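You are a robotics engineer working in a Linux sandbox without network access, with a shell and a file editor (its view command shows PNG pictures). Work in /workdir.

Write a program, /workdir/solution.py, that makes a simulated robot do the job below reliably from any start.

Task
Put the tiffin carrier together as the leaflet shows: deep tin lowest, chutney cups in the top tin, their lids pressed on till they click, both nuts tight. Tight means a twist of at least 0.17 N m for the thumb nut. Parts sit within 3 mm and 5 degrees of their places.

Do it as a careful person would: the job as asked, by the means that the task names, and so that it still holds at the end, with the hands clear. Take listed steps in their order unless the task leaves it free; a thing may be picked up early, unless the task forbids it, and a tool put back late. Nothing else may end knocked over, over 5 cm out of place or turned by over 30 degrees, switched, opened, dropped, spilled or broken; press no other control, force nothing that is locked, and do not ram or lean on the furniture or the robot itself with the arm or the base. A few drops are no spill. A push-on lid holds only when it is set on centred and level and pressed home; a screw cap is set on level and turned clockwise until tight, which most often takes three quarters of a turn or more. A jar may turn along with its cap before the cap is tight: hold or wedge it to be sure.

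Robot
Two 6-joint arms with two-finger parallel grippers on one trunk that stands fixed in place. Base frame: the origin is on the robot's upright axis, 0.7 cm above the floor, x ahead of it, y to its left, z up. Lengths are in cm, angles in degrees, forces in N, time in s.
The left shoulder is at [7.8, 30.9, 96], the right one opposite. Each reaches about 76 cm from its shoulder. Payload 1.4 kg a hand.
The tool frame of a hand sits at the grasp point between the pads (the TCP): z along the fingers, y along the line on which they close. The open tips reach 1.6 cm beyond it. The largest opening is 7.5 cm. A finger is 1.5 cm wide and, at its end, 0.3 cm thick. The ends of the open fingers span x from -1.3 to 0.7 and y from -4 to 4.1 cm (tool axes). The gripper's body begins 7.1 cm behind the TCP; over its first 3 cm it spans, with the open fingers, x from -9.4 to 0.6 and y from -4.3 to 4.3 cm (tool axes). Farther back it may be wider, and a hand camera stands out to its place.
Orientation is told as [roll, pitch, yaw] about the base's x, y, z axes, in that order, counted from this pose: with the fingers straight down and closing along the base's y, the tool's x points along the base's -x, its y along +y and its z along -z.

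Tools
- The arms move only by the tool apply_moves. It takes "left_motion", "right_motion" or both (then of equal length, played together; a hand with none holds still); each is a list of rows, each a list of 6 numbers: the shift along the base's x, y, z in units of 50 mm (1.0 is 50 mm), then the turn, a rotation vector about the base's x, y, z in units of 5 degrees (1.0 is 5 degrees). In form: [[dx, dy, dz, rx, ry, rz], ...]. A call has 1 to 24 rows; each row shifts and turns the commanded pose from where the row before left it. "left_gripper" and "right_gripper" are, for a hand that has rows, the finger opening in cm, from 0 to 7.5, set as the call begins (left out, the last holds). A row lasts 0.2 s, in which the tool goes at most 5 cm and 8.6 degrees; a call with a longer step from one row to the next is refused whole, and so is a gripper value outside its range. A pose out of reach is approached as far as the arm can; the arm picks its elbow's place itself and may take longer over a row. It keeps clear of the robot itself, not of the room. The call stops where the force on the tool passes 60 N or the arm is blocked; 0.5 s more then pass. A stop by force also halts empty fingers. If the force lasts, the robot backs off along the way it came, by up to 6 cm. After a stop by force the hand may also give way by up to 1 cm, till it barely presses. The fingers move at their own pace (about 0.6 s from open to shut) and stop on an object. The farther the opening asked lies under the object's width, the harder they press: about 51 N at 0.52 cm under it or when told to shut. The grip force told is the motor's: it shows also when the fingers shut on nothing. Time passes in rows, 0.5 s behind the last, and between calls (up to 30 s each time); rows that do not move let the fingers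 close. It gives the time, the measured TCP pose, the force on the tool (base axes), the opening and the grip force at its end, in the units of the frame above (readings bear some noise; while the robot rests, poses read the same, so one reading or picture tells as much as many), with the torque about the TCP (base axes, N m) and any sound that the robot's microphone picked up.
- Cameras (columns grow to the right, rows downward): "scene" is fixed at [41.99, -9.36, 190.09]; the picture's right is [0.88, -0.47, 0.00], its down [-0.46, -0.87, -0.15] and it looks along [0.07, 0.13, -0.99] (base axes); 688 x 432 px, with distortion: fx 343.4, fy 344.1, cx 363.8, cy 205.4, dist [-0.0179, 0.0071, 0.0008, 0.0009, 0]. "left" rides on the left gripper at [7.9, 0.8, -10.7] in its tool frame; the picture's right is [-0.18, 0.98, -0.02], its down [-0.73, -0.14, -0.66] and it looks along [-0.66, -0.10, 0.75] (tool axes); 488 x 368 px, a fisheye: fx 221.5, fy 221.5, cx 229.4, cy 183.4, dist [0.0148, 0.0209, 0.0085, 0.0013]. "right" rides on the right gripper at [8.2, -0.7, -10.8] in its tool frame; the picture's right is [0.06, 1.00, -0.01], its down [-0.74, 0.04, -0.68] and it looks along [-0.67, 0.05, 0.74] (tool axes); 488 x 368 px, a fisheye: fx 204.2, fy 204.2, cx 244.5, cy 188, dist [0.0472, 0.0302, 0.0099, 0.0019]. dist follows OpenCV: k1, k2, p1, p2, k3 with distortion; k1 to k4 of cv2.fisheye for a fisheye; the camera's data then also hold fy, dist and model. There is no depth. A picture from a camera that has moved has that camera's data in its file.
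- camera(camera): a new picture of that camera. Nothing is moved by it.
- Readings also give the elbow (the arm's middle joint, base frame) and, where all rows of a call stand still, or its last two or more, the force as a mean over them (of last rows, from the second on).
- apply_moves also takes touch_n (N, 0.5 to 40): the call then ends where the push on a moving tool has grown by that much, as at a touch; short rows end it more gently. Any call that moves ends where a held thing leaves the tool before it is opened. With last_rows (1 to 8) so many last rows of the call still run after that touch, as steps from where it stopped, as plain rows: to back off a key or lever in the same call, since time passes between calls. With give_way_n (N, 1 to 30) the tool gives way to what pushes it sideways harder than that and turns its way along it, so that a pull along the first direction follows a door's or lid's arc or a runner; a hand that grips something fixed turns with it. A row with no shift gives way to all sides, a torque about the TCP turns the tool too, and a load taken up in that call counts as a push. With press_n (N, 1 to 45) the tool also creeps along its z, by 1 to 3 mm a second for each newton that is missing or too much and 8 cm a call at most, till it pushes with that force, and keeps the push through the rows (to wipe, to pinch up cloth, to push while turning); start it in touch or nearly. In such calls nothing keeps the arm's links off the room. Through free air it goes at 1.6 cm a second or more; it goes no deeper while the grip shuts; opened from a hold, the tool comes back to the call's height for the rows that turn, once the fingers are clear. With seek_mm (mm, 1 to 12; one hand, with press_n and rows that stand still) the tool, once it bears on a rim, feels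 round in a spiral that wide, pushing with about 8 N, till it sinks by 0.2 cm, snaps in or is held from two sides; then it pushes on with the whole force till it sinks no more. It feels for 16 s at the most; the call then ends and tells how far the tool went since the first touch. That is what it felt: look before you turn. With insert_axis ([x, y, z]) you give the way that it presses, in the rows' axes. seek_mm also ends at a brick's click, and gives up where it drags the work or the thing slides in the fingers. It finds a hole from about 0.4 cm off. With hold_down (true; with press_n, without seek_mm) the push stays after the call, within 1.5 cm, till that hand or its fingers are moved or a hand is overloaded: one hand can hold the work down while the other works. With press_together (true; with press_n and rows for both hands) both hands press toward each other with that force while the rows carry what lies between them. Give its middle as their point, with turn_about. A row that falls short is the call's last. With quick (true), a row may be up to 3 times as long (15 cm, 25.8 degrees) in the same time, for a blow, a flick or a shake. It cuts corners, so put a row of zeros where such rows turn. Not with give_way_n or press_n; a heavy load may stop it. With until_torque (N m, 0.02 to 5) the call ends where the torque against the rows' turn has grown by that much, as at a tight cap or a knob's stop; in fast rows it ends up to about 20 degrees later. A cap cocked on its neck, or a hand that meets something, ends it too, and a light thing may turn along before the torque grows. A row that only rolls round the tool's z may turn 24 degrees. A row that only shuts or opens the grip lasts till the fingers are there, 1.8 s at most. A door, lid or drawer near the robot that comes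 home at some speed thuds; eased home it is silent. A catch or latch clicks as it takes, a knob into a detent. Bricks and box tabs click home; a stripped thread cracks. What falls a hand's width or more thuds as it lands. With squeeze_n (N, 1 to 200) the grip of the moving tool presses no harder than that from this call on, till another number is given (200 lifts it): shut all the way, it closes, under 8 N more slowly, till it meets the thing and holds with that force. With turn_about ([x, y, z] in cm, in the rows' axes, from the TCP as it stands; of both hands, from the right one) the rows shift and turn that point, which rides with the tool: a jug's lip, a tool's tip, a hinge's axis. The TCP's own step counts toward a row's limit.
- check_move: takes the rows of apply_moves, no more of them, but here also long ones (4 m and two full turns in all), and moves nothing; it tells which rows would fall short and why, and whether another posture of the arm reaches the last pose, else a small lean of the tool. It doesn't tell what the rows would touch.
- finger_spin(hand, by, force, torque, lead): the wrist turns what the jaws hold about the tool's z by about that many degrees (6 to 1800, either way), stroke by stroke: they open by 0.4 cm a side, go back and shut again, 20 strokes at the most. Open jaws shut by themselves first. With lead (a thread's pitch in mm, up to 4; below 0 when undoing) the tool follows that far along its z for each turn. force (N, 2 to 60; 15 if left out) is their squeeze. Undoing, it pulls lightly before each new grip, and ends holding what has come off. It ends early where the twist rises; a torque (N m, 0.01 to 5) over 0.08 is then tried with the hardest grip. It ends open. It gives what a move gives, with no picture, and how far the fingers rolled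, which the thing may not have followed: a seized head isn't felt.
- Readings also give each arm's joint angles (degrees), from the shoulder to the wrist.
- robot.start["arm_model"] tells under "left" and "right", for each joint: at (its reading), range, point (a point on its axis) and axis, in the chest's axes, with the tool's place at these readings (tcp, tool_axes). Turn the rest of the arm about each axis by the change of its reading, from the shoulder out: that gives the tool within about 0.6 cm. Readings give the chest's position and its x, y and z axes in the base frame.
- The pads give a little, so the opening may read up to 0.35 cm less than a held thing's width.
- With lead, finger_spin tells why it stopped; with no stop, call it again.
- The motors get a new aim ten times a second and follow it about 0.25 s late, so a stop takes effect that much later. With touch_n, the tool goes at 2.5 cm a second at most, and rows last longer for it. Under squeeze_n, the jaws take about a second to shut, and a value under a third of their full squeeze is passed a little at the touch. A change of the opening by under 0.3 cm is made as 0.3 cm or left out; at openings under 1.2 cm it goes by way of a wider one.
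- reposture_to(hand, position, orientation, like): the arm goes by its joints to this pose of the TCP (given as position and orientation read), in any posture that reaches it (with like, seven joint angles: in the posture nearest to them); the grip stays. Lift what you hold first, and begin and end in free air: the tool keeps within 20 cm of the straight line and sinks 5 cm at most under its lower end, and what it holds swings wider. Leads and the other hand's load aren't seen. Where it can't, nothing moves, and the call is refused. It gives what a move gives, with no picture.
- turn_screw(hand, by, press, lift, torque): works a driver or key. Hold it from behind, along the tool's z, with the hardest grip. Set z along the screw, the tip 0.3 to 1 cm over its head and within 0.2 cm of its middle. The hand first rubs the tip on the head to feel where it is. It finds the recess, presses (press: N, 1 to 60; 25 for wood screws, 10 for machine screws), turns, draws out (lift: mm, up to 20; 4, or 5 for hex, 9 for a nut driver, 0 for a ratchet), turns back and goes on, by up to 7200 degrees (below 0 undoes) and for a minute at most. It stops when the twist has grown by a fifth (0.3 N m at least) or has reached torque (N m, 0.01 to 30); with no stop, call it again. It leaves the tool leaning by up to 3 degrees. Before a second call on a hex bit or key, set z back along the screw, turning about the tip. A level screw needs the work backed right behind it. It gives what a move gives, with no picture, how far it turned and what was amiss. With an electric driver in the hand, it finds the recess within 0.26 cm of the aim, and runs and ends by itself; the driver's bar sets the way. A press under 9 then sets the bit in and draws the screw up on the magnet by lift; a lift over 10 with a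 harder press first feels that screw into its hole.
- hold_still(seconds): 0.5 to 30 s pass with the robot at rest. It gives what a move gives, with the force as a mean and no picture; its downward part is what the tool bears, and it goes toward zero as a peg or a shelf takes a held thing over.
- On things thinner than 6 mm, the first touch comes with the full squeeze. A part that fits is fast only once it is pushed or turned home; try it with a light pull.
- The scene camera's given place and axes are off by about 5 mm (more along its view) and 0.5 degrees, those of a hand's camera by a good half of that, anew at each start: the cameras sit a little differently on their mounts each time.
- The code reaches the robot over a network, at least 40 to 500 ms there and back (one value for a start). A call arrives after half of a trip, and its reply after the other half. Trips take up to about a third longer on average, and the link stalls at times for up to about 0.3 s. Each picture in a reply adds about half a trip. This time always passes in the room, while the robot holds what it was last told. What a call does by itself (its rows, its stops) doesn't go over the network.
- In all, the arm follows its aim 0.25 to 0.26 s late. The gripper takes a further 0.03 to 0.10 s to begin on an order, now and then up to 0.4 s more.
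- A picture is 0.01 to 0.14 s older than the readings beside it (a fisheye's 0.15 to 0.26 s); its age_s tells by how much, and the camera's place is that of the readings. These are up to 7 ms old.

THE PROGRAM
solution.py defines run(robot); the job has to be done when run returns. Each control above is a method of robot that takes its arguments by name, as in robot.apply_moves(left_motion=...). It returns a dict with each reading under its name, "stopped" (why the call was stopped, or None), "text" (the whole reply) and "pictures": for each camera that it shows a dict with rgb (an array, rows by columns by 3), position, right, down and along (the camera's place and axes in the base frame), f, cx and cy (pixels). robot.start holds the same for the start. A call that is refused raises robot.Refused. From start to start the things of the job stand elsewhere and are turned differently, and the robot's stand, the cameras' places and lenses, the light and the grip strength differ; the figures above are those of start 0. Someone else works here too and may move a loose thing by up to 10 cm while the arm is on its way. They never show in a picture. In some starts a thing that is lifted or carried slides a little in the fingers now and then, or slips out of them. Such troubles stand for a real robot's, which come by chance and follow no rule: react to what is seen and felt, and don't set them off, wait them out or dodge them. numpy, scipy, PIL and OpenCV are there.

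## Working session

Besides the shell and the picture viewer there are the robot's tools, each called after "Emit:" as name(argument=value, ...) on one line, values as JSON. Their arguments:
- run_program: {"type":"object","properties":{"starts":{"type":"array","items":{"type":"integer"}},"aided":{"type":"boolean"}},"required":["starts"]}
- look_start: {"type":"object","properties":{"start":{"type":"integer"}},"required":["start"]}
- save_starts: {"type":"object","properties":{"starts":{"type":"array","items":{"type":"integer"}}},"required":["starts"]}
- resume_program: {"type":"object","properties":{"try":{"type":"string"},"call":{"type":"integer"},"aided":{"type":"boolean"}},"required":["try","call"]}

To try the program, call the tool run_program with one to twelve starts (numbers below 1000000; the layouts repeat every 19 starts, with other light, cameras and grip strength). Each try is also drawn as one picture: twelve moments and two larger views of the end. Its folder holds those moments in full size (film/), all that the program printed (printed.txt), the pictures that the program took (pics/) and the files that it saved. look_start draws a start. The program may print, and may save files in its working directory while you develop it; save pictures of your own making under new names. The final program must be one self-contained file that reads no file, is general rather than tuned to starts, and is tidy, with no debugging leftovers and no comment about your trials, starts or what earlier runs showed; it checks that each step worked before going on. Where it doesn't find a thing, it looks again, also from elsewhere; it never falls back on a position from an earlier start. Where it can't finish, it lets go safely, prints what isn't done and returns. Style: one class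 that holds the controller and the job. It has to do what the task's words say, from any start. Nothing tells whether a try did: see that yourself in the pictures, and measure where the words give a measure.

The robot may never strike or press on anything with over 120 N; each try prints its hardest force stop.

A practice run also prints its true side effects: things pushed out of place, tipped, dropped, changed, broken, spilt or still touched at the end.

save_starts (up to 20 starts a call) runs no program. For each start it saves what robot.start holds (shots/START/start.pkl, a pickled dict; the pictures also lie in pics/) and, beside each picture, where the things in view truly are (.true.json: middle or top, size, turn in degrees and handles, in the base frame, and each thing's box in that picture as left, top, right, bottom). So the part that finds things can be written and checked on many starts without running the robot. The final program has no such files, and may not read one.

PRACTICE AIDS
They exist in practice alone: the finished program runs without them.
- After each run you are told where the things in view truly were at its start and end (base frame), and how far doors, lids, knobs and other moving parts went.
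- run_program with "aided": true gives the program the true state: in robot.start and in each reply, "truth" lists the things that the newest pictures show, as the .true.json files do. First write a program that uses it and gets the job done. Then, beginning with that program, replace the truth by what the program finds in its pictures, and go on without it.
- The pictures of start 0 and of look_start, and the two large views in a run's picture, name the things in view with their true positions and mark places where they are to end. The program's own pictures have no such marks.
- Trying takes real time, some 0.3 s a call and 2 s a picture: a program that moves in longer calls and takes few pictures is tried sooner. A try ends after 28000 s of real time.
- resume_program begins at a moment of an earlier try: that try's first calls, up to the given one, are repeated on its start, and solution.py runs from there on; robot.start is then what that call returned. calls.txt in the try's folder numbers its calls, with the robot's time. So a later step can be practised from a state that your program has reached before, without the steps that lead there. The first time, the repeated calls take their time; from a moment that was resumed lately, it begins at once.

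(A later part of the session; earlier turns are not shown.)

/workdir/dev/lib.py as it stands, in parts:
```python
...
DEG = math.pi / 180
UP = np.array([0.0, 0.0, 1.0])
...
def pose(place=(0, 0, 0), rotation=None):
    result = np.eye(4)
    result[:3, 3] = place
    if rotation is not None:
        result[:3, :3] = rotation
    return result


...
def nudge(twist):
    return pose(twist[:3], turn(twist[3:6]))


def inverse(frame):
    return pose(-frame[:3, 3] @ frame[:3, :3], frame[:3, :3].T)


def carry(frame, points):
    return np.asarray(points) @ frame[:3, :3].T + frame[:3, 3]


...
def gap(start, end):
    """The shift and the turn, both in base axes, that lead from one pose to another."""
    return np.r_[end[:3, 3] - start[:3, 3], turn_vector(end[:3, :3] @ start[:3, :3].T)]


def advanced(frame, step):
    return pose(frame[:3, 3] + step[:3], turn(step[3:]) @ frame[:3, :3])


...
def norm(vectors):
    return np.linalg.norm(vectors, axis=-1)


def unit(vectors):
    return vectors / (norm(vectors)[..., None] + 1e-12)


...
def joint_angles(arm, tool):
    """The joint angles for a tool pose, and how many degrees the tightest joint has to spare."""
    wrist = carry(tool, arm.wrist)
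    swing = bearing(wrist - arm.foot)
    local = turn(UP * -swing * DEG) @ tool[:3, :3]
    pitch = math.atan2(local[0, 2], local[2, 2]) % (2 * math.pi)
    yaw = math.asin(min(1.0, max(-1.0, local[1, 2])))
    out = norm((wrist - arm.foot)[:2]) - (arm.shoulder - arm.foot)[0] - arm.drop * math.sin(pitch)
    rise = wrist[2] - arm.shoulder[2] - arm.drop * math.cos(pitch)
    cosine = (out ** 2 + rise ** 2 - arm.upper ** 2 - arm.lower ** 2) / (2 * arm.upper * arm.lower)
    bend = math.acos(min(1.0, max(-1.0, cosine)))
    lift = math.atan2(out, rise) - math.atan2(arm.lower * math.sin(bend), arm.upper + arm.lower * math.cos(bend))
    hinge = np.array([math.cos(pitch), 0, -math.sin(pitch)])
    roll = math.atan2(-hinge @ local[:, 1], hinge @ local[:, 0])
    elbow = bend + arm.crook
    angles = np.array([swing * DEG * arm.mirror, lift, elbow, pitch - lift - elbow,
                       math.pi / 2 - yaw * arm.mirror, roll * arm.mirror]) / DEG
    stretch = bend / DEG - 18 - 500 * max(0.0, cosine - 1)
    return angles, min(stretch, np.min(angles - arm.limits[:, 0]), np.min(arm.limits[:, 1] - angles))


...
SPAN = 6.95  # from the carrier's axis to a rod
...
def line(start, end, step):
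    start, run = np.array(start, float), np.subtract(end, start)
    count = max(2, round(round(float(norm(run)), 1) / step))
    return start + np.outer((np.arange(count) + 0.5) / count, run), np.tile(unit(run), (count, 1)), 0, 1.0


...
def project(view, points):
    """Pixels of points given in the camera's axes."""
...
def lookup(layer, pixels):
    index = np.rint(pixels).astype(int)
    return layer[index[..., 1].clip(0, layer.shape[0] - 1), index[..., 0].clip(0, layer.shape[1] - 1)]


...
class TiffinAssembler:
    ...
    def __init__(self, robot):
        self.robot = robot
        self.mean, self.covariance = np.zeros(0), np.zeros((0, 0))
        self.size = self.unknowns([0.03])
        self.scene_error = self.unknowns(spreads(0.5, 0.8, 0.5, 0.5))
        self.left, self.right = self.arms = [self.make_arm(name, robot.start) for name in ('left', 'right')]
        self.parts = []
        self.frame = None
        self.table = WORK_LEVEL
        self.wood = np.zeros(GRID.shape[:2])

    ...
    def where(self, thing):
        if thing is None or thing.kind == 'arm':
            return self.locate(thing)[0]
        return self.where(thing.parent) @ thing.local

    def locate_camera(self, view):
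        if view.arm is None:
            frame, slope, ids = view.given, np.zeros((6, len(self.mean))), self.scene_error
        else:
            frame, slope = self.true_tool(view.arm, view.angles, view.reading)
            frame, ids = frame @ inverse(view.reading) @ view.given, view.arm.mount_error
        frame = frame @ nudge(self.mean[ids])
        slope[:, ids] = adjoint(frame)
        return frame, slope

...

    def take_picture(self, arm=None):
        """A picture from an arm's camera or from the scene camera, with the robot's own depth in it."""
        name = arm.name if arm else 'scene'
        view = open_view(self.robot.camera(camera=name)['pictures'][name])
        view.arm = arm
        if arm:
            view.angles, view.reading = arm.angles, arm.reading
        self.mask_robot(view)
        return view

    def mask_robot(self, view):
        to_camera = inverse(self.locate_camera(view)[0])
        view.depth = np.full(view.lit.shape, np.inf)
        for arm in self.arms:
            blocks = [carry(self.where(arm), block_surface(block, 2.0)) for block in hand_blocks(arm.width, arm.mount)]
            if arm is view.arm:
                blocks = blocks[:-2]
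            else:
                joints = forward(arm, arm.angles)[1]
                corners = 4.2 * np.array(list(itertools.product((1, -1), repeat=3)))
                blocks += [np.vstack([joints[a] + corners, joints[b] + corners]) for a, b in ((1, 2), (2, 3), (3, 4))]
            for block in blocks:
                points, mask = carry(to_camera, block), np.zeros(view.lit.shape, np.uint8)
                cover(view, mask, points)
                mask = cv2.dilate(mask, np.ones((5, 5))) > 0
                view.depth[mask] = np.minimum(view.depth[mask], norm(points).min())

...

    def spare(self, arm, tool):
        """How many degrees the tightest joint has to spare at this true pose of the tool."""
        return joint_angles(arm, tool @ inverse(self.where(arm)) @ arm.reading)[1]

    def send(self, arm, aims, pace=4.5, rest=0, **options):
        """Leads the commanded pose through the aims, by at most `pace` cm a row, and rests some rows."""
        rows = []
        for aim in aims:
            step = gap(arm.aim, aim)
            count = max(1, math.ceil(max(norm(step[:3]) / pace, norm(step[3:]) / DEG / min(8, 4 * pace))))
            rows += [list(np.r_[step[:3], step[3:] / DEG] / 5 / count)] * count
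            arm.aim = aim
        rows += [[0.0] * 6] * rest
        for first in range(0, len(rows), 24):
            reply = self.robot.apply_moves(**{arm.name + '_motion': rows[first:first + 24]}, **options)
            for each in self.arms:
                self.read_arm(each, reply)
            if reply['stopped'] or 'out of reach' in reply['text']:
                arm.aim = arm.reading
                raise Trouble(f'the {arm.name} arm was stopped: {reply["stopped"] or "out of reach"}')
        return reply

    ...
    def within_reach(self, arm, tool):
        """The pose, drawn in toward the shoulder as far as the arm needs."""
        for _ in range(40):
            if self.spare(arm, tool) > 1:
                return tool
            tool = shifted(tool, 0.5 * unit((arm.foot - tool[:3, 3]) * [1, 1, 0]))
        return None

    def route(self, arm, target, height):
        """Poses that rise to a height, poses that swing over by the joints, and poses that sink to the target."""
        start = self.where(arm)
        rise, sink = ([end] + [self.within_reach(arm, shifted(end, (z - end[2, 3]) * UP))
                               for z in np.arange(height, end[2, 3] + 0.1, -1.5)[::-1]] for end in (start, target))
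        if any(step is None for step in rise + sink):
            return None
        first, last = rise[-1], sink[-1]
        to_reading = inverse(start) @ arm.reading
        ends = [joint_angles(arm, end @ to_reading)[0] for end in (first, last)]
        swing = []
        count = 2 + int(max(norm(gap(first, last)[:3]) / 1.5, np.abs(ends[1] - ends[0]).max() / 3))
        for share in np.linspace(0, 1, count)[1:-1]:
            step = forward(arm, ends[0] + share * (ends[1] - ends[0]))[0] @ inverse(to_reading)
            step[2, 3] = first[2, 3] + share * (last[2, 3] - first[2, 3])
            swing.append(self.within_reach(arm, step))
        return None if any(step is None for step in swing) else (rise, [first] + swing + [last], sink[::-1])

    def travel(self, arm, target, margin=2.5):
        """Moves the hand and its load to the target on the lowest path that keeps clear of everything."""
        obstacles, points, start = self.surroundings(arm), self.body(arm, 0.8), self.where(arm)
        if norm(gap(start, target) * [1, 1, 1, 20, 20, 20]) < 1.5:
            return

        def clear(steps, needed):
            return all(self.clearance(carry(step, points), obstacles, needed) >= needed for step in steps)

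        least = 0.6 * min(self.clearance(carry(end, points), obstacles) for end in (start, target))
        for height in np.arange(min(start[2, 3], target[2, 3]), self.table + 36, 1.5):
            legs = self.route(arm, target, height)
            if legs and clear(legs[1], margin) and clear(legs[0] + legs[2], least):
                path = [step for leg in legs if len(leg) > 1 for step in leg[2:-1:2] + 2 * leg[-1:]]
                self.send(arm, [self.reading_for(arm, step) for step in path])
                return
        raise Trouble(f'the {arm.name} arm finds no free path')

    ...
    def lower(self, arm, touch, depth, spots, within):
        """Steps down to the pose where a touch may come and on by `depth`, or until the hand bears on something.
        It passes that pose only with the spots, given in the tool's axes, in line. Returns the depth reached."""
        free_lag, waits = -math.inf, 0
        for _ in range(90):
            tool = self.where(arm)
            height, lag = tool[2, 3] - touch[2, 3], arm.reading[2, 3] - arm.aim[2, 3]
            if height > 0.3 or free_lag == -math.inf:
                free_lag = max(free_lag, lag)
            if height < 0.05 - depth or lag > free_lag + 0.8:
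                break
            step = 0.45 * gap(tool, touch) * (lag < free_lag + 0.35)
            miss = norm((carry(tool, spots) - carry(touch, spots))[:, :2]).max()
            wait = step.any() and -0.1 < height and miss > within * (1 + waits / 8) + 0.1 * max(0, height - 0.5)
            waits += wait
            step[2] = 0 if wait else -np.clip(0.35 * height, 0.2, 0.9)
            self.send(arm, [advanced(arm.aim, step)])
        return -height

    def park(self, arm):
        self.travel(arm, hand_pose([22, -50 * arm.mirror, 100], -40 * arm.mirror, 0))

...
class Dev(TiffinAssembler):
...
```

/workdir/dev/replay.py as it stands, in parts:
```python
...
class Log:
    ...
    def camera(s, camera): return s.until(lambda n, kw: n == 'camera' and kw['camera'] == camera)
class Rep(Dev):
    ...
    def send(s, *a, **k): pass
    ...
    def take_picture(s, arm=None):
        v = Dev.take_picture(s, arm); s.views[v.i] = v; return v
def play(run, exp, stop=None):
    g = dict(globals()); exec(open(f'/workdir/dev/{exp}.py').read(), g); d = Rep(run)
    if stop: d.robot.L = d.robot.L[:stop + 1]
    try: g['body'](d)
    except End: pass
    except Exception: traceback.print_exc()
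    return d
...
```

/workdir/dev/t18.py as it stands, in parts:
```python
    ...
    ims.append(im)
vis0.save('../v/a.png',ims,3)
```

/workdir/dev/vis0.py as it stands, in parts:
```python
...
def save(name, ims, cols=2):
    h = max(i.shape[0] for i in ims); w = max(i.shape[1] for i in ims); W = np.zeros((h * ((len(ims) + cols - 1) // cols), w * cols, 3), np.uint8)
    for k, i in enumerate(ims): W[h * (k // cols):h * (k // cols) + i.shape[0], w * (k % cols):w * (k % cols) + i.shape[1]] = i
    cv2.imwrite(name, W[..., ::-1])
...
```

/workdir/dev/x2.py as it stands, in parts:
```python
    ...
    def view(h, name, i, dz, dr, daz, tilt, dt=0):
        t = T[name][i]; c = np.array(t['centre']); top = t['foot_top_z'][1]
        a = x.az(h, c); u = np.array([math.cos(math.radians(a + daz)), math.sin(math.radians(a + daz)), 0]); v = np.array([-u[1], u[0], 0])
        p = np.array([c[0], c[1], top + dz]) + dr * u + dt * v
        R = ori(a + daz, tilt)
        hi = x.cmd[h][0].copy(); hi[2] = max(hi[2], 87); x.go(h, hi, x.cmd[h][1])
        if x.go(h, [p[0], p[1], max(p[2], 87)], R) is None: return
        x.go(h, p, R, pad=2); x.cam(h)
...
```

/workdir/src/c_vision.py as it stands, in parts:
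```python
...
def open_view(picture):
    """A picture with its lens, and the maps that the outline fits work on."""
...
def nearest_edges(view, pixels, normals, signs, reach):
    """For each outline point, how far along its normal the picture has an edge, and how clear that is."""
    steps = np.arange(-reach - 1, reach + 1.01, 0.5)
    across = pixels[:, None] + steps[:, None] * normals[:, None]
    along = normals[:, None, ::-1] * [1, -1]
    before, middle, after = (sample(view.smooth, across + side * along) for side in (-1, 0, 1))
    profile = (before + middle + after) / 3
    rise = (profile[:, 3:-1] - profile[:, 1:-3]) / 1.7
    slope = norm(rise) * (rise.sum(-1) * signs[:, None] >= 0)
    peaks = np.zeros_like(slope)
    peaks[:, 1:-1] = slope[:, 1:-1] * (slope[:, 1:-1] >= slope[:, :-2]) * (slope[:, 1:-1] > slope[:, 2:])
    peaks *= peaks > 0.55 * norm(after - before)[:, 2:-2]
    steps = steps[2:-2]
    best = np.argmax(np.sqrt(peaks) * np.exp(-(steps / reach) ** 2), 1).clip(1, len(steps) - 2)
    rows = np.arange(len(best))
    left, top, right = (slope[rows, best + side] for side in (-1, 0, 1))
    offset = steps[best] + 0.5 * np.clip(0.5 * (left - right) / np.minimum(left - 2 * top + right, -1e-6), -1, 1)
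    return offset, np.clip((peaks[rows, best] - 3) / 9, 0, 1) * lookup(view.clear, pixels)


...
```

```bash
cd /workdir/dev; cat > q.py <<'E'
from replay import *
import lib
om=Rep.match
def match(s,view,part):
    f=om(s,view,part)
    a=s.left
    if f and view.arm in (a,None) and f.weight>40: print(view.i,part.kind,'w%d sh%.2f su%.1f'%(f.weight,f.share,f.surprise),f.change*[1,1,1,57,57,57,100],'J',s.mean[a.joint_error][3:6],'tool',s.mean[a.tool_error]*[1,1,1,57,57,57],'s%.3f'%s.scale)
    return f
Rep.match=match
of=Rep.fit_fingers
def ff(s,v):
    of(s,v); a=v.arm; print('fingers',v.i,s.mean[a.mount_error]*[1,1,1,57,57,57],s.mean[a.tool_error]*[1,1,1,57,57,57])
Rep.fit_fingers=ff
d=play('010_start2','x7',25)
E
python3 q.py | cut -c1-200 | head -36
```

```text
fingers 1 [-0.12 -0.25 -0.09  0.07 -0.05  0.03] [0. 0. 0. 0. 0. 0.]
fingers 2 [ 0.06 -0.08 -0.26  0.04  0.14  0.02] [0. 0. 0. 0. 0. 0.]
fingers 9 [-0.12 -0.24 -0.11  0.04 -0.04  0.05] [0. 0. 0. 0. 0. 0.]
fingers 11 [-0.1  -0.25 -0.11  0.01 -0.02  0.05] [0. 0. 0. 0. 0. 0.]
fingers 13 [-0.11 -0.25 -0.11  0.   -0.03  0.06] [0. 0. 0. 0. 0. 0.]
fingers 15 [-0.11 -0.25 -0.11  0.01 -0.03  0.08] [0. 0. 0. 0. 0. 0.]
fingers 18 [ 0.08 -0.06 -0.28  0.08  0.18  0.04] [0. 0. 0. 0. 0. 0.]
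fingers 20 [ 0.07 -0.05 -0.3   0.06  0.2   0.04] [0. 0. 0. 0. 0. 0.]
fingers 22 [ 0.06 -0.04 -0.31  0.05  0.21  0.03] [0. 0. 0. 0. 0. 0.]
fingers 24 [ 0.06 -0.04 -0.32  0.06  0.2   0.03] [0. 0. 0. 0. 0. 0.]
7 frame w274 sh0.78 su4.8 [ 0.15  0.51  0.24  0.45 -0.57  1.11  2.64] J [0. 0. 0.] tool [0. 0. 0. 0. 0. 0.] s1.000
7 shallow tin w192 sh0.68 su1.8 [ 0.03  0.06  0.19 -0.32  0.73  0.63  0.62] J [0. 0. 0.] tool [0. 0. 0. 0. 0. 0.] s1.026
7 deep tin w198 sh0.45 su0.9 [ 0.01  0.09  0.04 -0.15 -0.69 -0.03  0.32] J [0. 0. 0.] tool [0. 0. 0. 0. 0. 0.] s1.031
7 top tin w239 sh0.70 su1.2 [-0.18  0.02 -0.   -0.25  0.86  0.18  0.24] J [0. 0. 0.] tool [0. 0. 0. 0. 0. 0.] s1.033
7 tiffin lid w183 sh0.90 su0.3 [ 0.03 -0.11 -0.09 -0.38 -0.21  0.22  0.06] J [0. 0. 0.] tool [0. 0. 0. 0. 0. 0.] s1.035
7 handle w111 sh0.87 su0.9 [ 0.26 -0.13 -0.39 -0.25 -0.09  0.55  0.1 ] J [0. 0. 0.] tool [0. 0. 0. 0. 0. 0.] s1.036
7 cup w48 sh0.44 su0.8 [-0.08  0.17 -0.04  2.82  1.84 -0.02  0.04] J [0. 0. 0.] tool [0. 0. 0. 0. 0. 0.] s1.039
7 cup w48 sh0.44 su1.2 [ 0.15  0.13 -0.09  3.55 -2.66 -0.    0.07] J [0. 0. 0.] tool [0. 0. 0. 0. 0. 0.] s1.039
7 cup w48 sh0.34 su0.0 [-0.01  0.02  0.02  0.36  0.29  0.    0.  ] J [0. 0. 0.] tool [0. 0. 0. 0. 0. 0.] s1.040
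9 deep tin w249 sh0.64 su3.7 [ 0.18  2.03 -0.32  3.83 -0.89 -0.22 -0.01] J [0. 0. 0.] tool [0. 0. 0. 0. 0. 0.] s1.040
9 shallow tin w218 sh0.64 su3.2 [-0.18  0.14 -0.03 -0.36  0.   -0.48  0.24] J [-2.76  0.48  0.  ] tool [ 0.01  0.    0.   -0.05 -0.05 -0.  ] s1.040
9 tiffin lid w116 sh0.64 su0.7 [ 0.04 -0.07 -0.12  0.04  0.4  -0.01 -0.  ] J [-2.74  0.51  0.3 ] tool [ 0.01 -0.   -0.   -0.06 -0.05 -0.01] s1.041
9 top tin w208 sh0.55 su1.8 [-0.06  0.05 -0.09  0.2  -0.58 -0.1   0.14] J [-2.83  0.48  0.35] tool [ 0.01  0.   -0.   -0.05 -0.05 -0.01] s1.041
9 frame w129 sh0.85 su4.8 [-0.06  0.28 -0.2  -0.14 -0.35 -0.04 -0.21] J [-2.68  0.52  0.36] tool [ 0.01 -0.   -0.01 -0.06 -0.05 -0.01] s1.041
11 shallow tin w101 sh0.77 su2.4 [ 0.18  0.33  0.14  0.18 -0.21  0.15  0.13] J [-2.8   0.58  0.25] tool [ 0.01 -0.   -0.01 -0.06 -0.05 -0.01] s1.040
11 tiffin lid w250 sh0.87 su0.7 [-0.01  0.02 -0.03 -0.1   0.26 -0.06 -0.02] J [-2.89  0.37  0.62] tool [ 0.01 -0.01 -0.03 -0.07 -0.06 -0.02] s1.041
11 top tin w283 sh0.58 su1.5 [-0.1  -0.03  0.09 -0.19  0.   -0.11  0.17] J [-2.9   0.37  0.65] tool [ 0.01 -0.01 -0.03 -0.07 -0.07 -0.01] s1.041
11 frame w88 sh0.78 su1.1 [ 0.04 -0.04 -0.04 -0.19 -0.03 -0.19 -0.07] J [-2.93  0.4   0.67] tool [ 0.02 -0.01 -0.03 -0.07 -0.09 -0.01] s1.042
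13 frame w347 sh0.39 su30.8 [ 0.48 -0.42 -0.26 -0.05 -0.31 -0.63  0.43] J [-2.99  0.41  0.65] tool [ 0.02 -0.01 -0.04 -0.07 -0.11 -0.01] s1.042
13 top tin w303 sh0.58 su54.4 [ 0.58 -0.7  -0.53 -0.4  -0.14 -0.43  1.29] J [-2.99  0.41  0.65] tool [ 0.02 -0.01 -0.04 -0.07 -0.11 -0.01] s1.042
13 tiffin lid w120 sh0.78 su14.2 [ 0.35 -0.32 -0.5  -0.26 -0.01 -0.15  0.5 ] J [-2.99  0.41  0.65] tool [ 0.02 -0.01 -0.04 -0.07 -0.11 -0.01] s1.042
13 handle w109 sh0.77 su26.7 [-0.5   0.82 -0.18 -0.09 -0.4  -0.36 -0.19] J [-2.19  0.83  0.97] tool [ 0.08  0.02 -0.05 -0.08 -0.22 -0.03] s1.045
13 cup w55 sh0.43 su6.8 [-0.34  0.04  0.38 -2.54  1.69 -0.05  0.03] J [-2.4   0.97  0.92] tool [ 0.09  0.1  -0.08  0.05 -0.22 -0.09] s1.044
15 shallow tin w270 sh0.69 su20.2 [-0.14  0.4   0.31  0.38 -0.22  0.27 -0.37] J [-2.5   1.02  0.91] tool [ 0.1   0.12 -0.08  0.09 -0.21 -0.11] s1.044
15 deep tin w238 sh0.58 su6.1 [ 0.18 -0.07  0.23 -0.36 -0.13  0.06 -0.16] J [-2.99  0.67  0.55] tool [ 0.14  0.05 -0.08 -0.18  0.08 -0.08] s1.042
15 frame w316 sh0.69 su8.3 [-0.21  0.07 -0.02 -0.07 -0.02  0.29 -0.19] J [-3.17  0.65  0.44] tool [ 0.15  0.05 -0.09 -0.14  0.19 -0.11] s1.041
```

```bash
cd /workdir/dev; cat > q.py <<'E'
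from replay import *
import vis0
out=[]
for run,stop,ids in (('010_start5',70,(55,56,66,67)),('010_start12',60,None)):
    d=play(run,'x7',stop)
    for i,v in d.views.items():
        if v.arm is None or (ids and i not in ids) or (not ids and not 25<i<45): continue
        C=inverse(d.locate_camera(v)[0])@d.where(d.frame)
        if not ids: C=inverse(d.locate_camera(v)[0])@d.frame.home
        for x in (SPAN,-SPAN):
            eye=inverse(C)[:3,3]; side=unit(np.cross(UP,eye-np.array([x,0,0])*d.scale))
            us,zs=np.meshgrid(np.arange(-1.2,1.2,.0125),np.arange(17,12.5,-.0125))
            P=d.scale*(np.array([x,0,0])+us[...,None]*side+zs[...,None]*UP); px=project(v,carry(C,P))
            dist=norm(carry(C,P[180,96]))
            if dist>26 or not lookup(v.lit,px[80,96]): continue
            im=cv2.remap(v.rgb,px[...,0].astype('f4'),px[...,1].astype('f4'),cv2.INTER_CUBIC)
            for z in (16,15,14,13): cv2.line(im,(0,int((17-z)*80)),(20,int((17-z)*80)),(255,0,0),1)
            for u in (-.275,.275): cv2.line(im,(int((u+1.2)*80),340),(int((u+1.2)*80),360),(255,0,0),1); cv2.line(im,(int((u+1.2)*80),40),(int((u+1.2)*80),70),(255,0,0),1)
            cv2.putText(im,'%d %.0f'%(i,dist),(2,14),0,.5,(255,0,255),1); out.append(im)
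vis0.save('../v/a.png',out,8)
E
python3 q.py >/dev/null; rm -f wood.png
```

```text
(no output)
```

View /workdir/v/a.png

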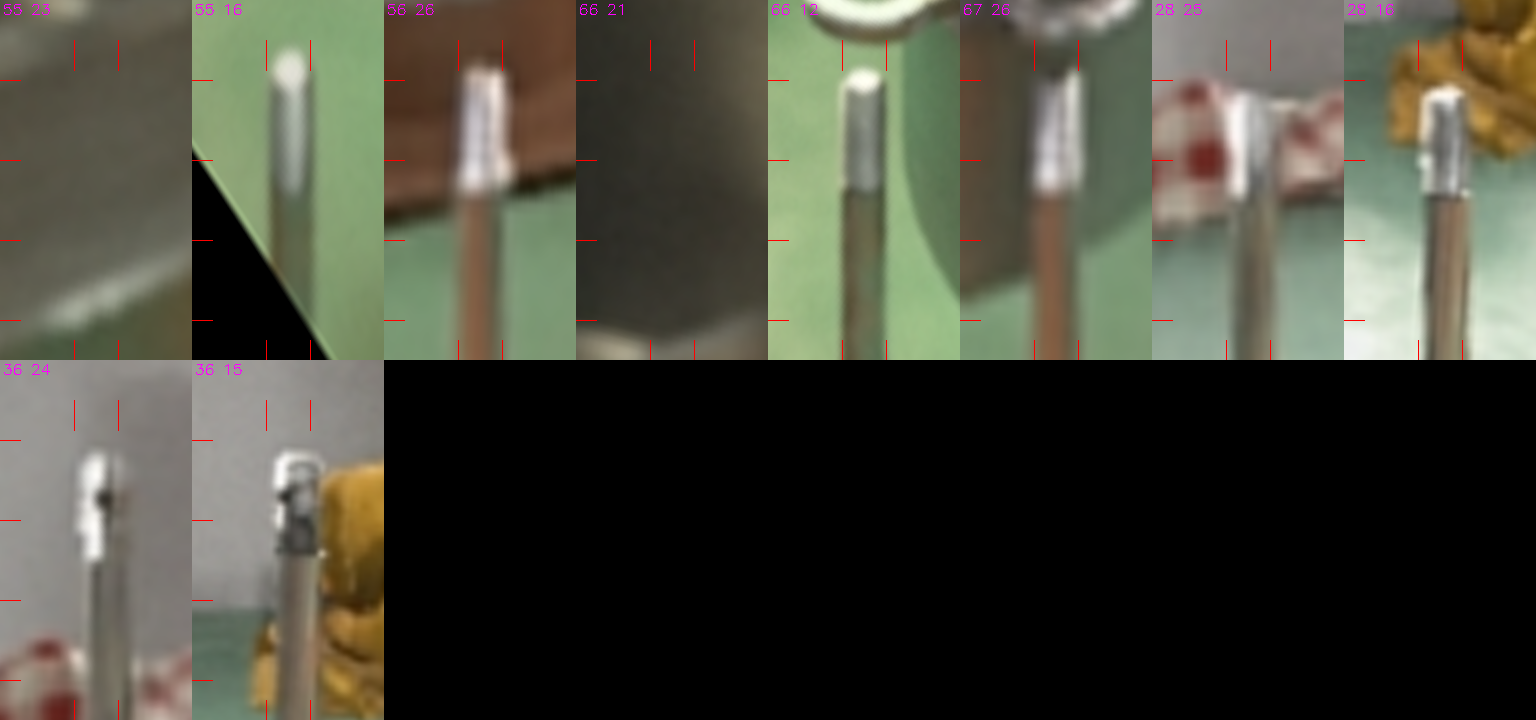

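```bash
cd /workdir/dev; cat > q.py <<'E'
from replay import *
r=Log('010_start2'); d=Dev(r); a=d.left
print([l for l in r.L[233][2]['text'].split('\n') if 'reach' in l or 'angles' in l])
aim=a.aim
for i,(n,kw,rep) in enumerate(r.L):
    for row in kw.get('left_motion',[]):
        aim=advanced(aim,np.r_[row[:3],np.array(row[3:])*DEG]*5)
        if i==233: q,s=joint_angles(a,aim); print(aim[:3,3],q.round(),round(s,1))
E
python3 q.py
```

```text
['left_joint angles: [25.7, 45.7, 0.0, 40.6, 87.9, 86.0, -18.1]', 'left hand out of reach, approached as far as the arm can: row 17 (row 17: joint 4 at its end (1 is at the shoulder); short by 0.7 cm and 5.0 degrees)', 'right_joint angles: [-46.6, 10.4, 0.0, 89.9, 84.2, 91.7, -6.7]']
[49.36 13.97 84.32] [ 16.  47.  69.  60.  65. -70.] 28.4
[49.34 13.98 87.33] [ 16.  45.  65.  66.  65. -70.] 22.5
[49.32 14.01 90.34] [ 16.  45.  59.  72.  65. -70.] 16.0
[49.28 14.03 93.34] [ 16.  45.  51.  79.  65. -70.] 8.7
[48.78 14.23 96.34] [ 16.  46.  44.  87.  65. -70.] 1.5
[47.38 14.77 97.83] [ 16.  41.  48.  87.  65. -70.] 1.1
[47.38 14.77 97.83] [ 16.  41.  48.  87.  65. -70.] 1.1
[47.09 14.52 97.84] [ 17.  42.  47.  87.  68. -64.] 0.9
[46.8  14.23 97.85] [ 18.  42.  46.  87.  70. -58.] 0.7
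[46.53 13.91 97.86] [ 19.  43.  45.  88.  72. -53.] 0.5
[46.26 13.56 97.87] [ 20.  43.  44.  88.  75. -47.] 0.2
[46.01 13.16 97.89] [ 22.  44.  43.  88.  77. -41.] -0.1
[45.78 12.73 97.9 ] [ 23.  45.  41.  88.  79. -35.] -0.4
[45.56 12.26 97.91] [ 24.  46.  40.  89.  82. -29.] -0.9
[45.36 11.75 97.93] [ 25.  46.  39.  89.  84. -23.] -1.4
[45.18 11.21 97.94] [ 26.  47.  37.  90.  86. -18.] -2.0
[45.02 10.64 97.95] [ 27.  48.  35.  91.  88. -12.] -2.7
[44.89 10.04 97.95] [28. 49. 33. 91. 90. -6.] -3.5
[44.78  9.41 97.96] [29. 51. 31. 92. 92.  0.] -4.4
[44.69  8.75 97.96] [30. 52. 29. 94. 94.  6.] -5.5
[44.64  8.08 97.96] [31. 53. 26. 95. 96. 12.] -6.8
[44.61  7.38 97.95] [32. 55. 22. 97. 98. 18.] -9.9
[44.59  6.69 97.92] [ 33.  59.  15. 100. 100.  24.] -16.6
[44.64  5.96 97.9 ] [ 33.  59.  14. 100. 102.  30.] -23.2
```

```bash
cd /workdir; cat > dev/ed.py <<'E'
def sub(path, old, new, count=1):
    path='/workdir/'+path; s=open(path).read()
    assert s.count(old)>=1, (path, old)
    open(path,'w').write(s.replace(old,new) if count==0 else s.replace(old,new,count))
def between(path, a, b, new):
    path='/workdir/'+path; s=open(path).read(); i=s.index(a); j=s.index(b,i+1) if b else len(s)
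    open(path,'w').write(s[:i]+new+s[j:])
E
cd dev; python3 - <<'E'
from ed import *
A,B,C,D,M,G,S,H=['src/'+n+'.py' for n in 'a_math b_shapes c_vision d_estimate e_motion f_grasp g_survey h_handle'.split()]
sub(A,'''"""The joint angles for a tool pose, and how many degrees the tightest joint has to spare."""''','''"""The joint angles for a tool pose, and how many degrees the elbow is from stretching out."""''')
sub(A,'''    stretch = bend / DEG - 18 - 500 * max(0.0, cosine - 1)
    return angles, min(stretch, np.min(angles - arm.limits[:, 0]), np.min(arm.limits[:, 1] - angles))
''','''    return angles, bend / DEG - 18 - 500 * max(0.0, cosine - 1)
''')
between(M,"    def spare(self","    def send(self",'''    def spare(self, arm, tool):
        """How many degrees the tightest joint has to spare at this true pose of the tool."""
        foot = pose(arm.shoulder)
        angles, stretch = joint_angles(arm, foot @ nudge(-self.mean[arm.foot_error]) @ inverse(foot) @ tool)
        angles = angles - self.mean[arm.joint_error[:6]]
        return min(stretch, np.min(angles - arm.limits[:, 0]), np.min(arm.limits[:, 1] - angles))

''')
sub(M,"""        to_reading = inverse(start) @ arm.reading
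        ends = [joint_angles(arm, end @ to_reading)[0] for end in (first, last)]
""","""        ends = [joint_angles(arm, end)[0] for end in (first, last)]
""")
sub(M,"[0] @ inverse(to_reading)\n","[0]\n")
sub(M,"if self.spare(arm, tool) > 1:","if self.spare(arm, tool) > 2.5:")
sub(M,"""            arm.aim = aim
""","""            arm.aim = aim
        self.rested = not aims and not options
""")
sub(M,"for step in leg[2:-1:2] + 2 * leg[-1:]]\n","for step in leg[2:-1:2] + 2 * leg[-1:]]\n                path = path[:-1] or [target]\n")
between(M,"        free_lag, waits = -math.inf","    def park(self",'''        least_lag, waits = math.inf, 0
        for _ in range(90):
            tool = self.where(arm)
            height, lag = tool[2, 3] - touch[2, 3], arm.reading[2, 3] - arm.aim[2, 3]
            least_lag = min(least_lag, lag)
            if height < 0.05 - depth or lag > least_lag + 1.25:
                break
            step = 0.45 * gap(tool, touch) * (lag < least_lag + 0.85)
            miss = norm((carry(tool, spots) - carry(touch, spots))[:, :2]).max()
            wait = step.any() and -0.1 < height and miss > within * (1 + waits / 8) + 0.1 * max(0, height - 0.5)
            waits += wait
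            step[2] = 0 if wait else -np.clip(0.35 * height, 0.2, 0.9 if lag < least_lag + 0.7 else 0.3)
            self.send(arm, [advanced(arm.aim, step)])
        return -height

''')
between(D,"    def take_picture(self","    def mask_robot",'''    def take_picture(self, arm=None):
        """A picture from an arm's camera or from the scene camera, with the robot's own depth in it."""
        if not self.rested:
            self.send(self.left, [], rest=1)
        name = arm.name if arm else 'scene'
        view = open_view(self.robot.camera(camera=name)['pictures'][name])
        view.arm = arm
        if arm:
            arm.reading = view.given @ inverse(arm.mount)
            view.angles, view.reading = arm.angles, arm.reading
        self.mask_robot(view)
        return view

''')
sub(D,"frame, ids = frame @ inverse(view.reading) @ view.given, view.arm.mount_error","frame, ids = frame @ view.arm.mount, view.arm.mount_error")
sub(D,"        self.frame = None\n","        self.frame = None\n        self.rested = True\n")
sub(C,"slope = norm(rise) * (rise.sum(-1) * signs[:, None] >= 0)","slope = norm(rise) * np.where(rise.sum(-1) * signs[:, None] >= 0, 1, 0.35)")
E
grep -n "def nearest_edges" -A18 ../src/c_vision.py
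```

```text
77:def nearest_edges(view, pixels, normals, signs, reach):
78-    """For each outline point, how far along its normal the picture has an edge, and how clear that is."""
79-    steps = np.arange(-reach - 1, reach + 1.01, 0.5)
80-    across = pixels[:, None] + steps[:, None] * normals[:, None]
81-    along = normals[:, None, ::-1] * [1, -1]
82-    before, middle, after = (sample(view.smooth, across + side * along) for side in (-1, 0, 1))
83-    profile = (before + middle + after) / 3
84-    rise = (profile[:, 3:-1] - profile[:, 1:-3]) / 1.7
85-    slope = norm(rise) * np.where(rise.sum(-1) * signs[:, None] >= 0, 1, 0.35)
86-    peaks = np.zeros_like(slope)
87-    peaks[:, 1:-1] = slope[:, 1:-1] * (slope[:, 1:-1] >= slope[:, :-2]) * (slope[:, 1:-1] > slope[:, 2:])
88-    peaks *= peaks > 0.55 * norm(after - before)[:, 2:-2]
89-    steps = steps[2:-2]
90-    best = np.argmax(np.sqrt(peaks) * np.exp(-(steps / reach) ** 2), 1).clip(1, len(steps) - 2)
91-    rows = np.arange(len(best))
92-    left, top, right = (slope[rows, best + side] for side in (-1, 0, 1))
93-    offset = steps[best] + 0.5 * np.clip(0.5 * (left - right) / np.minimum(left - 2 * top + right, -1e-6), -1, 1)
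94-    return offset, np.clip((peaks[rows, best] - 3) / 9, 0, 1) * lookup(view.clear, pixels)
95-
```

```bash
cd /workdir && ls -la . src dev runs | head -120 && wc -l src/*.py
```

```text
.:
total 108
drwxr-xr-x  9 agent agent  4096 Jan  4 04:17 .
drwxr-xr-x 22 root  root   4096 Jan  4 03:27 ..
drwxr-xr-x  2 agent agent  4096 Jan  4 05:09 dev
drwxr-xr-x  2 agent agent  4096 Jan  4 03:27 pics
drwxr-xr-x 17 agent agent  4096 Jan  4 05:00 runs
drwxr-xr-x 40 agent agent  4096 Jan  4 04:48 shots
-rw-r--r--  1 agent agent 71056 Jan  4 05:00 solution.py
drwxr-xr-x  2 agent agent  4096 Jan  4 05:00 src
drwxr-xr-x  3 agent agent  4096 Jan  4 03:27 start0
drwxr-xr-x  2 agent agent  4096 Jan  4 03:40 v

dev:
total 548728
drwxr-xr-x 2 agent agent      4096 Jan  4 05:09 .
drwxr-xr-x 9 agent agent      4096 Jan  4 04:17 ..
-rw-r--r-- 1 agent agent      1202 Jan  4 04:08 G.pkl
-rw-r--r-- 1 agent agent      1239 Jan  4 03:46 armpart.py
-rwxr-xr-x 1 agent agent       253 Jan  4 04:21 build.sh
-rw-r--r-- 1 agent agent 561488318 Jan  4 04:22 data.pkl
-rw-r--r-- 1 agent agent       376 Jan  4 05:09 ed.py
-rw-r--r-- 1 agent agent    129651 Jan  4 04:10 err.pkl
-rw-r--r-- 1 agent agent      3602 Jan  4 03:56 fit0.py
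-rw-r--r-- 1 agent agent      4939 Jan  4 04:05 geo.py
-rw-r--r-- 1 agent agent      2088 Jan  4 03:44 kin.py
-rw-r--r-- 1 agent agent     68912 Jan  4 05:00 lib.py
-rw-r--r-- 1 agent agent       694 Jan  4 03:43 mont.py
-rw-r--r-- 1 agent agent      2378 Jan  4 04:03 mounts.pkl
-rw-r--r-- 1 agent agent     10886 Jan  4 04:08 q.pkl
-rw-r--r-- 1 agent agent       380 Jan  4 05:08 q.py
-rw-r--r-- 1 agent agent      2220 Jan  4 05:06 replay.py
-rw-r--r-- 1 agent agent       723 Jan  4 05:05 show.py
-rw-r--r-- 1 agent agent       722 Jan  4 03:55 t1.py
-rw-r--r-- 1 agent agent      1170 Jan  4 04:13 t10.py
-rw-r--r-- 1 agent agent       347 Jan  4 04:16 t11.py
-rw-r--r-- 1 agent agent       690 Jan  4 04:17 t12.py
-rw-r--r-- 1 agent agent      1210 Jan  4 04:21 t13.py
-rw-r--r-- 1 agent agent       670 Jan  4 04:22 t14.py
-rw-r--r-- 1 agent agent      2242 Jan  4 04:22 t15.py
-rw-r--r-- 1 agent agent       665 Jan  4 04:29 t16.py
-rw-r--r-- 1 agent agent      1493 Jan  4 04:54 t17.py
-rw-r--r-- 1 agent agent       582 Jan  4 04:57 t18.py
-rw-r--r-- 1 agent agent      2413 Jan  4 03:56 t2.py
-rw-r--r-- 1 agent agent       659 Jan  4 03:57 t3.py
-rw-r--r-- 1 agent agent       640 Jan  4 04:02 t4.py
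-rw-r--r-- 1 agent agent      1430 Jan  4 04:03 t5.py
-rw-r--r-- 1 agent agent      2405 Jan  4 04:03 t6.py
-rw-r--r-- 1 agent agent      5123 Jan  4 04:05 t7.py
-rw-r--r-- 1 agent agent      1076 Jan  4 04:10 t8.py
-rw-r--r-- 1 agent agent      2625 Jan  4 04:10 t9.py
-rw-r--r-- 1 agent agent      5940 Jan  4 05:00 tail.py
-rw-r--r-- 1 agent agent      2981 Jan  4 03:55 vis0.py
-rw-r--r-- 1 agent agent      1622 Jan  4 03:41 x1.py
-rw-r--r-- 1 agent agent      2736 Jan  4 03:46 x2.py
-rw-r--r-- 1 agent agent      1351 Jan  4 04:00 x3.py
-rw-r--r-- 1 agent agent      2483 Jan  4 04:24 x4.py
-rw-r--r-- 1 agent agent      1330 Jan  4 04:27 x5.py
-rw-r--r-- 1 agent agent      3855 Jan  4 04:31 x6.py
-rw-r--r-- 1 agent agent      2144 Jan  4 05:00 x7.py
-rw-r--r-- 1 agent agent      1941 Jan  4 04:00 xbase.py
-rw-r--r-- 1 agent agent      1334 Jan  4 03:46 xbase2.py

runs:
total 68
drwxr-xr-x 17 agent agent 4096 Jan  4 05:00 .
drwxr-xr-x  9 agent agent 4096 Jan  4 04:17 ..
drwxr-xr-x  3 agent agent 4096 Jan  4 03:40 002_start2
drwxr-xr-x  4 agent agent 4096 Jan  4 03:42 003_start2
drwxr-xr-x  4 agent agent 4096 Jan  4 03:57 004_start2
drwxr-xr-x  4 agent agent 4096 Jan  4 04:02 005_start0
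drwxr-xr-x  4 agent agent 4096 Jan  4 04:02 005_start10
drwxr-xr-x  4 agent agent 4096 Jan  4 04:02 005_start7
drwxr-xr-x  4 agent agent 4096 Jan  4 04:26 006_start0
drwxr-xr-x  4 agent agent 4096 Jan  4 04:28 007_start1
drwxr-xr-x  4 agent agent 4096 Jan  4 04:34 008_start0
drwxr-xr-x  4 agent agent 4096 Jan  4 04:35 008_start2
drwxr-xr-x  4 agent agent 4096 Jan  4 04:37 008_start5
drwxr-xr-x  4 agent agent 4096 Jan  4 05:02 010_start12
drwxr-xr-x  4 agent agent 4096 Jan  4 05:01 010_start15
drwxr-xr-x  4 agent agent 4096 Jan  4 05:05 010_start2
drwxr-xr-x  4 agent agent 4096 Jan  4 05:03 010_start5

src:
total 84
drwxr-xr-x 2 agent agent  4096 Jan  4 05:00 .
drwxr-xr-x 9 agent agent  4096 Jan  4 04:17 ..
-rw-r--r-- 1 agent agent  5738 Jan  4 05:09 a_math.py
-rw-r--r-- 1 agent agent 12150 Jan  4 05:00 b_shapes.py
-rw-r--r-- 1 agent agent  9123 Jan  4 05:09 c_vision.py
-rw-r--r-- 1 agent agent 13614 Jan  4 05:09 d_estimate.py
-rw-r--r-- 1 agent agent 11114 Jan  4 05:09 e_motion.py
-rw-r--r-- 1 agent agent  3445 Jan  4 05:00 f_grasp.py
-rw-r--r-- 1 agent agent  1849 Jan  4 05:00 g_survey.py
-rw-r--r-- 1 agent agent  6203 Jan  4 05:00 h_handle.py
  162 src/a_math.py
  235 src/b_shapes.py
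  158 src/c_vision.py
  276 src/d_estimate.py
  200 src/e_motion.py
   60 src/f_grasp.py
   35 src/g_survey.py
  126 src/h_handle.py
 1252 total
```

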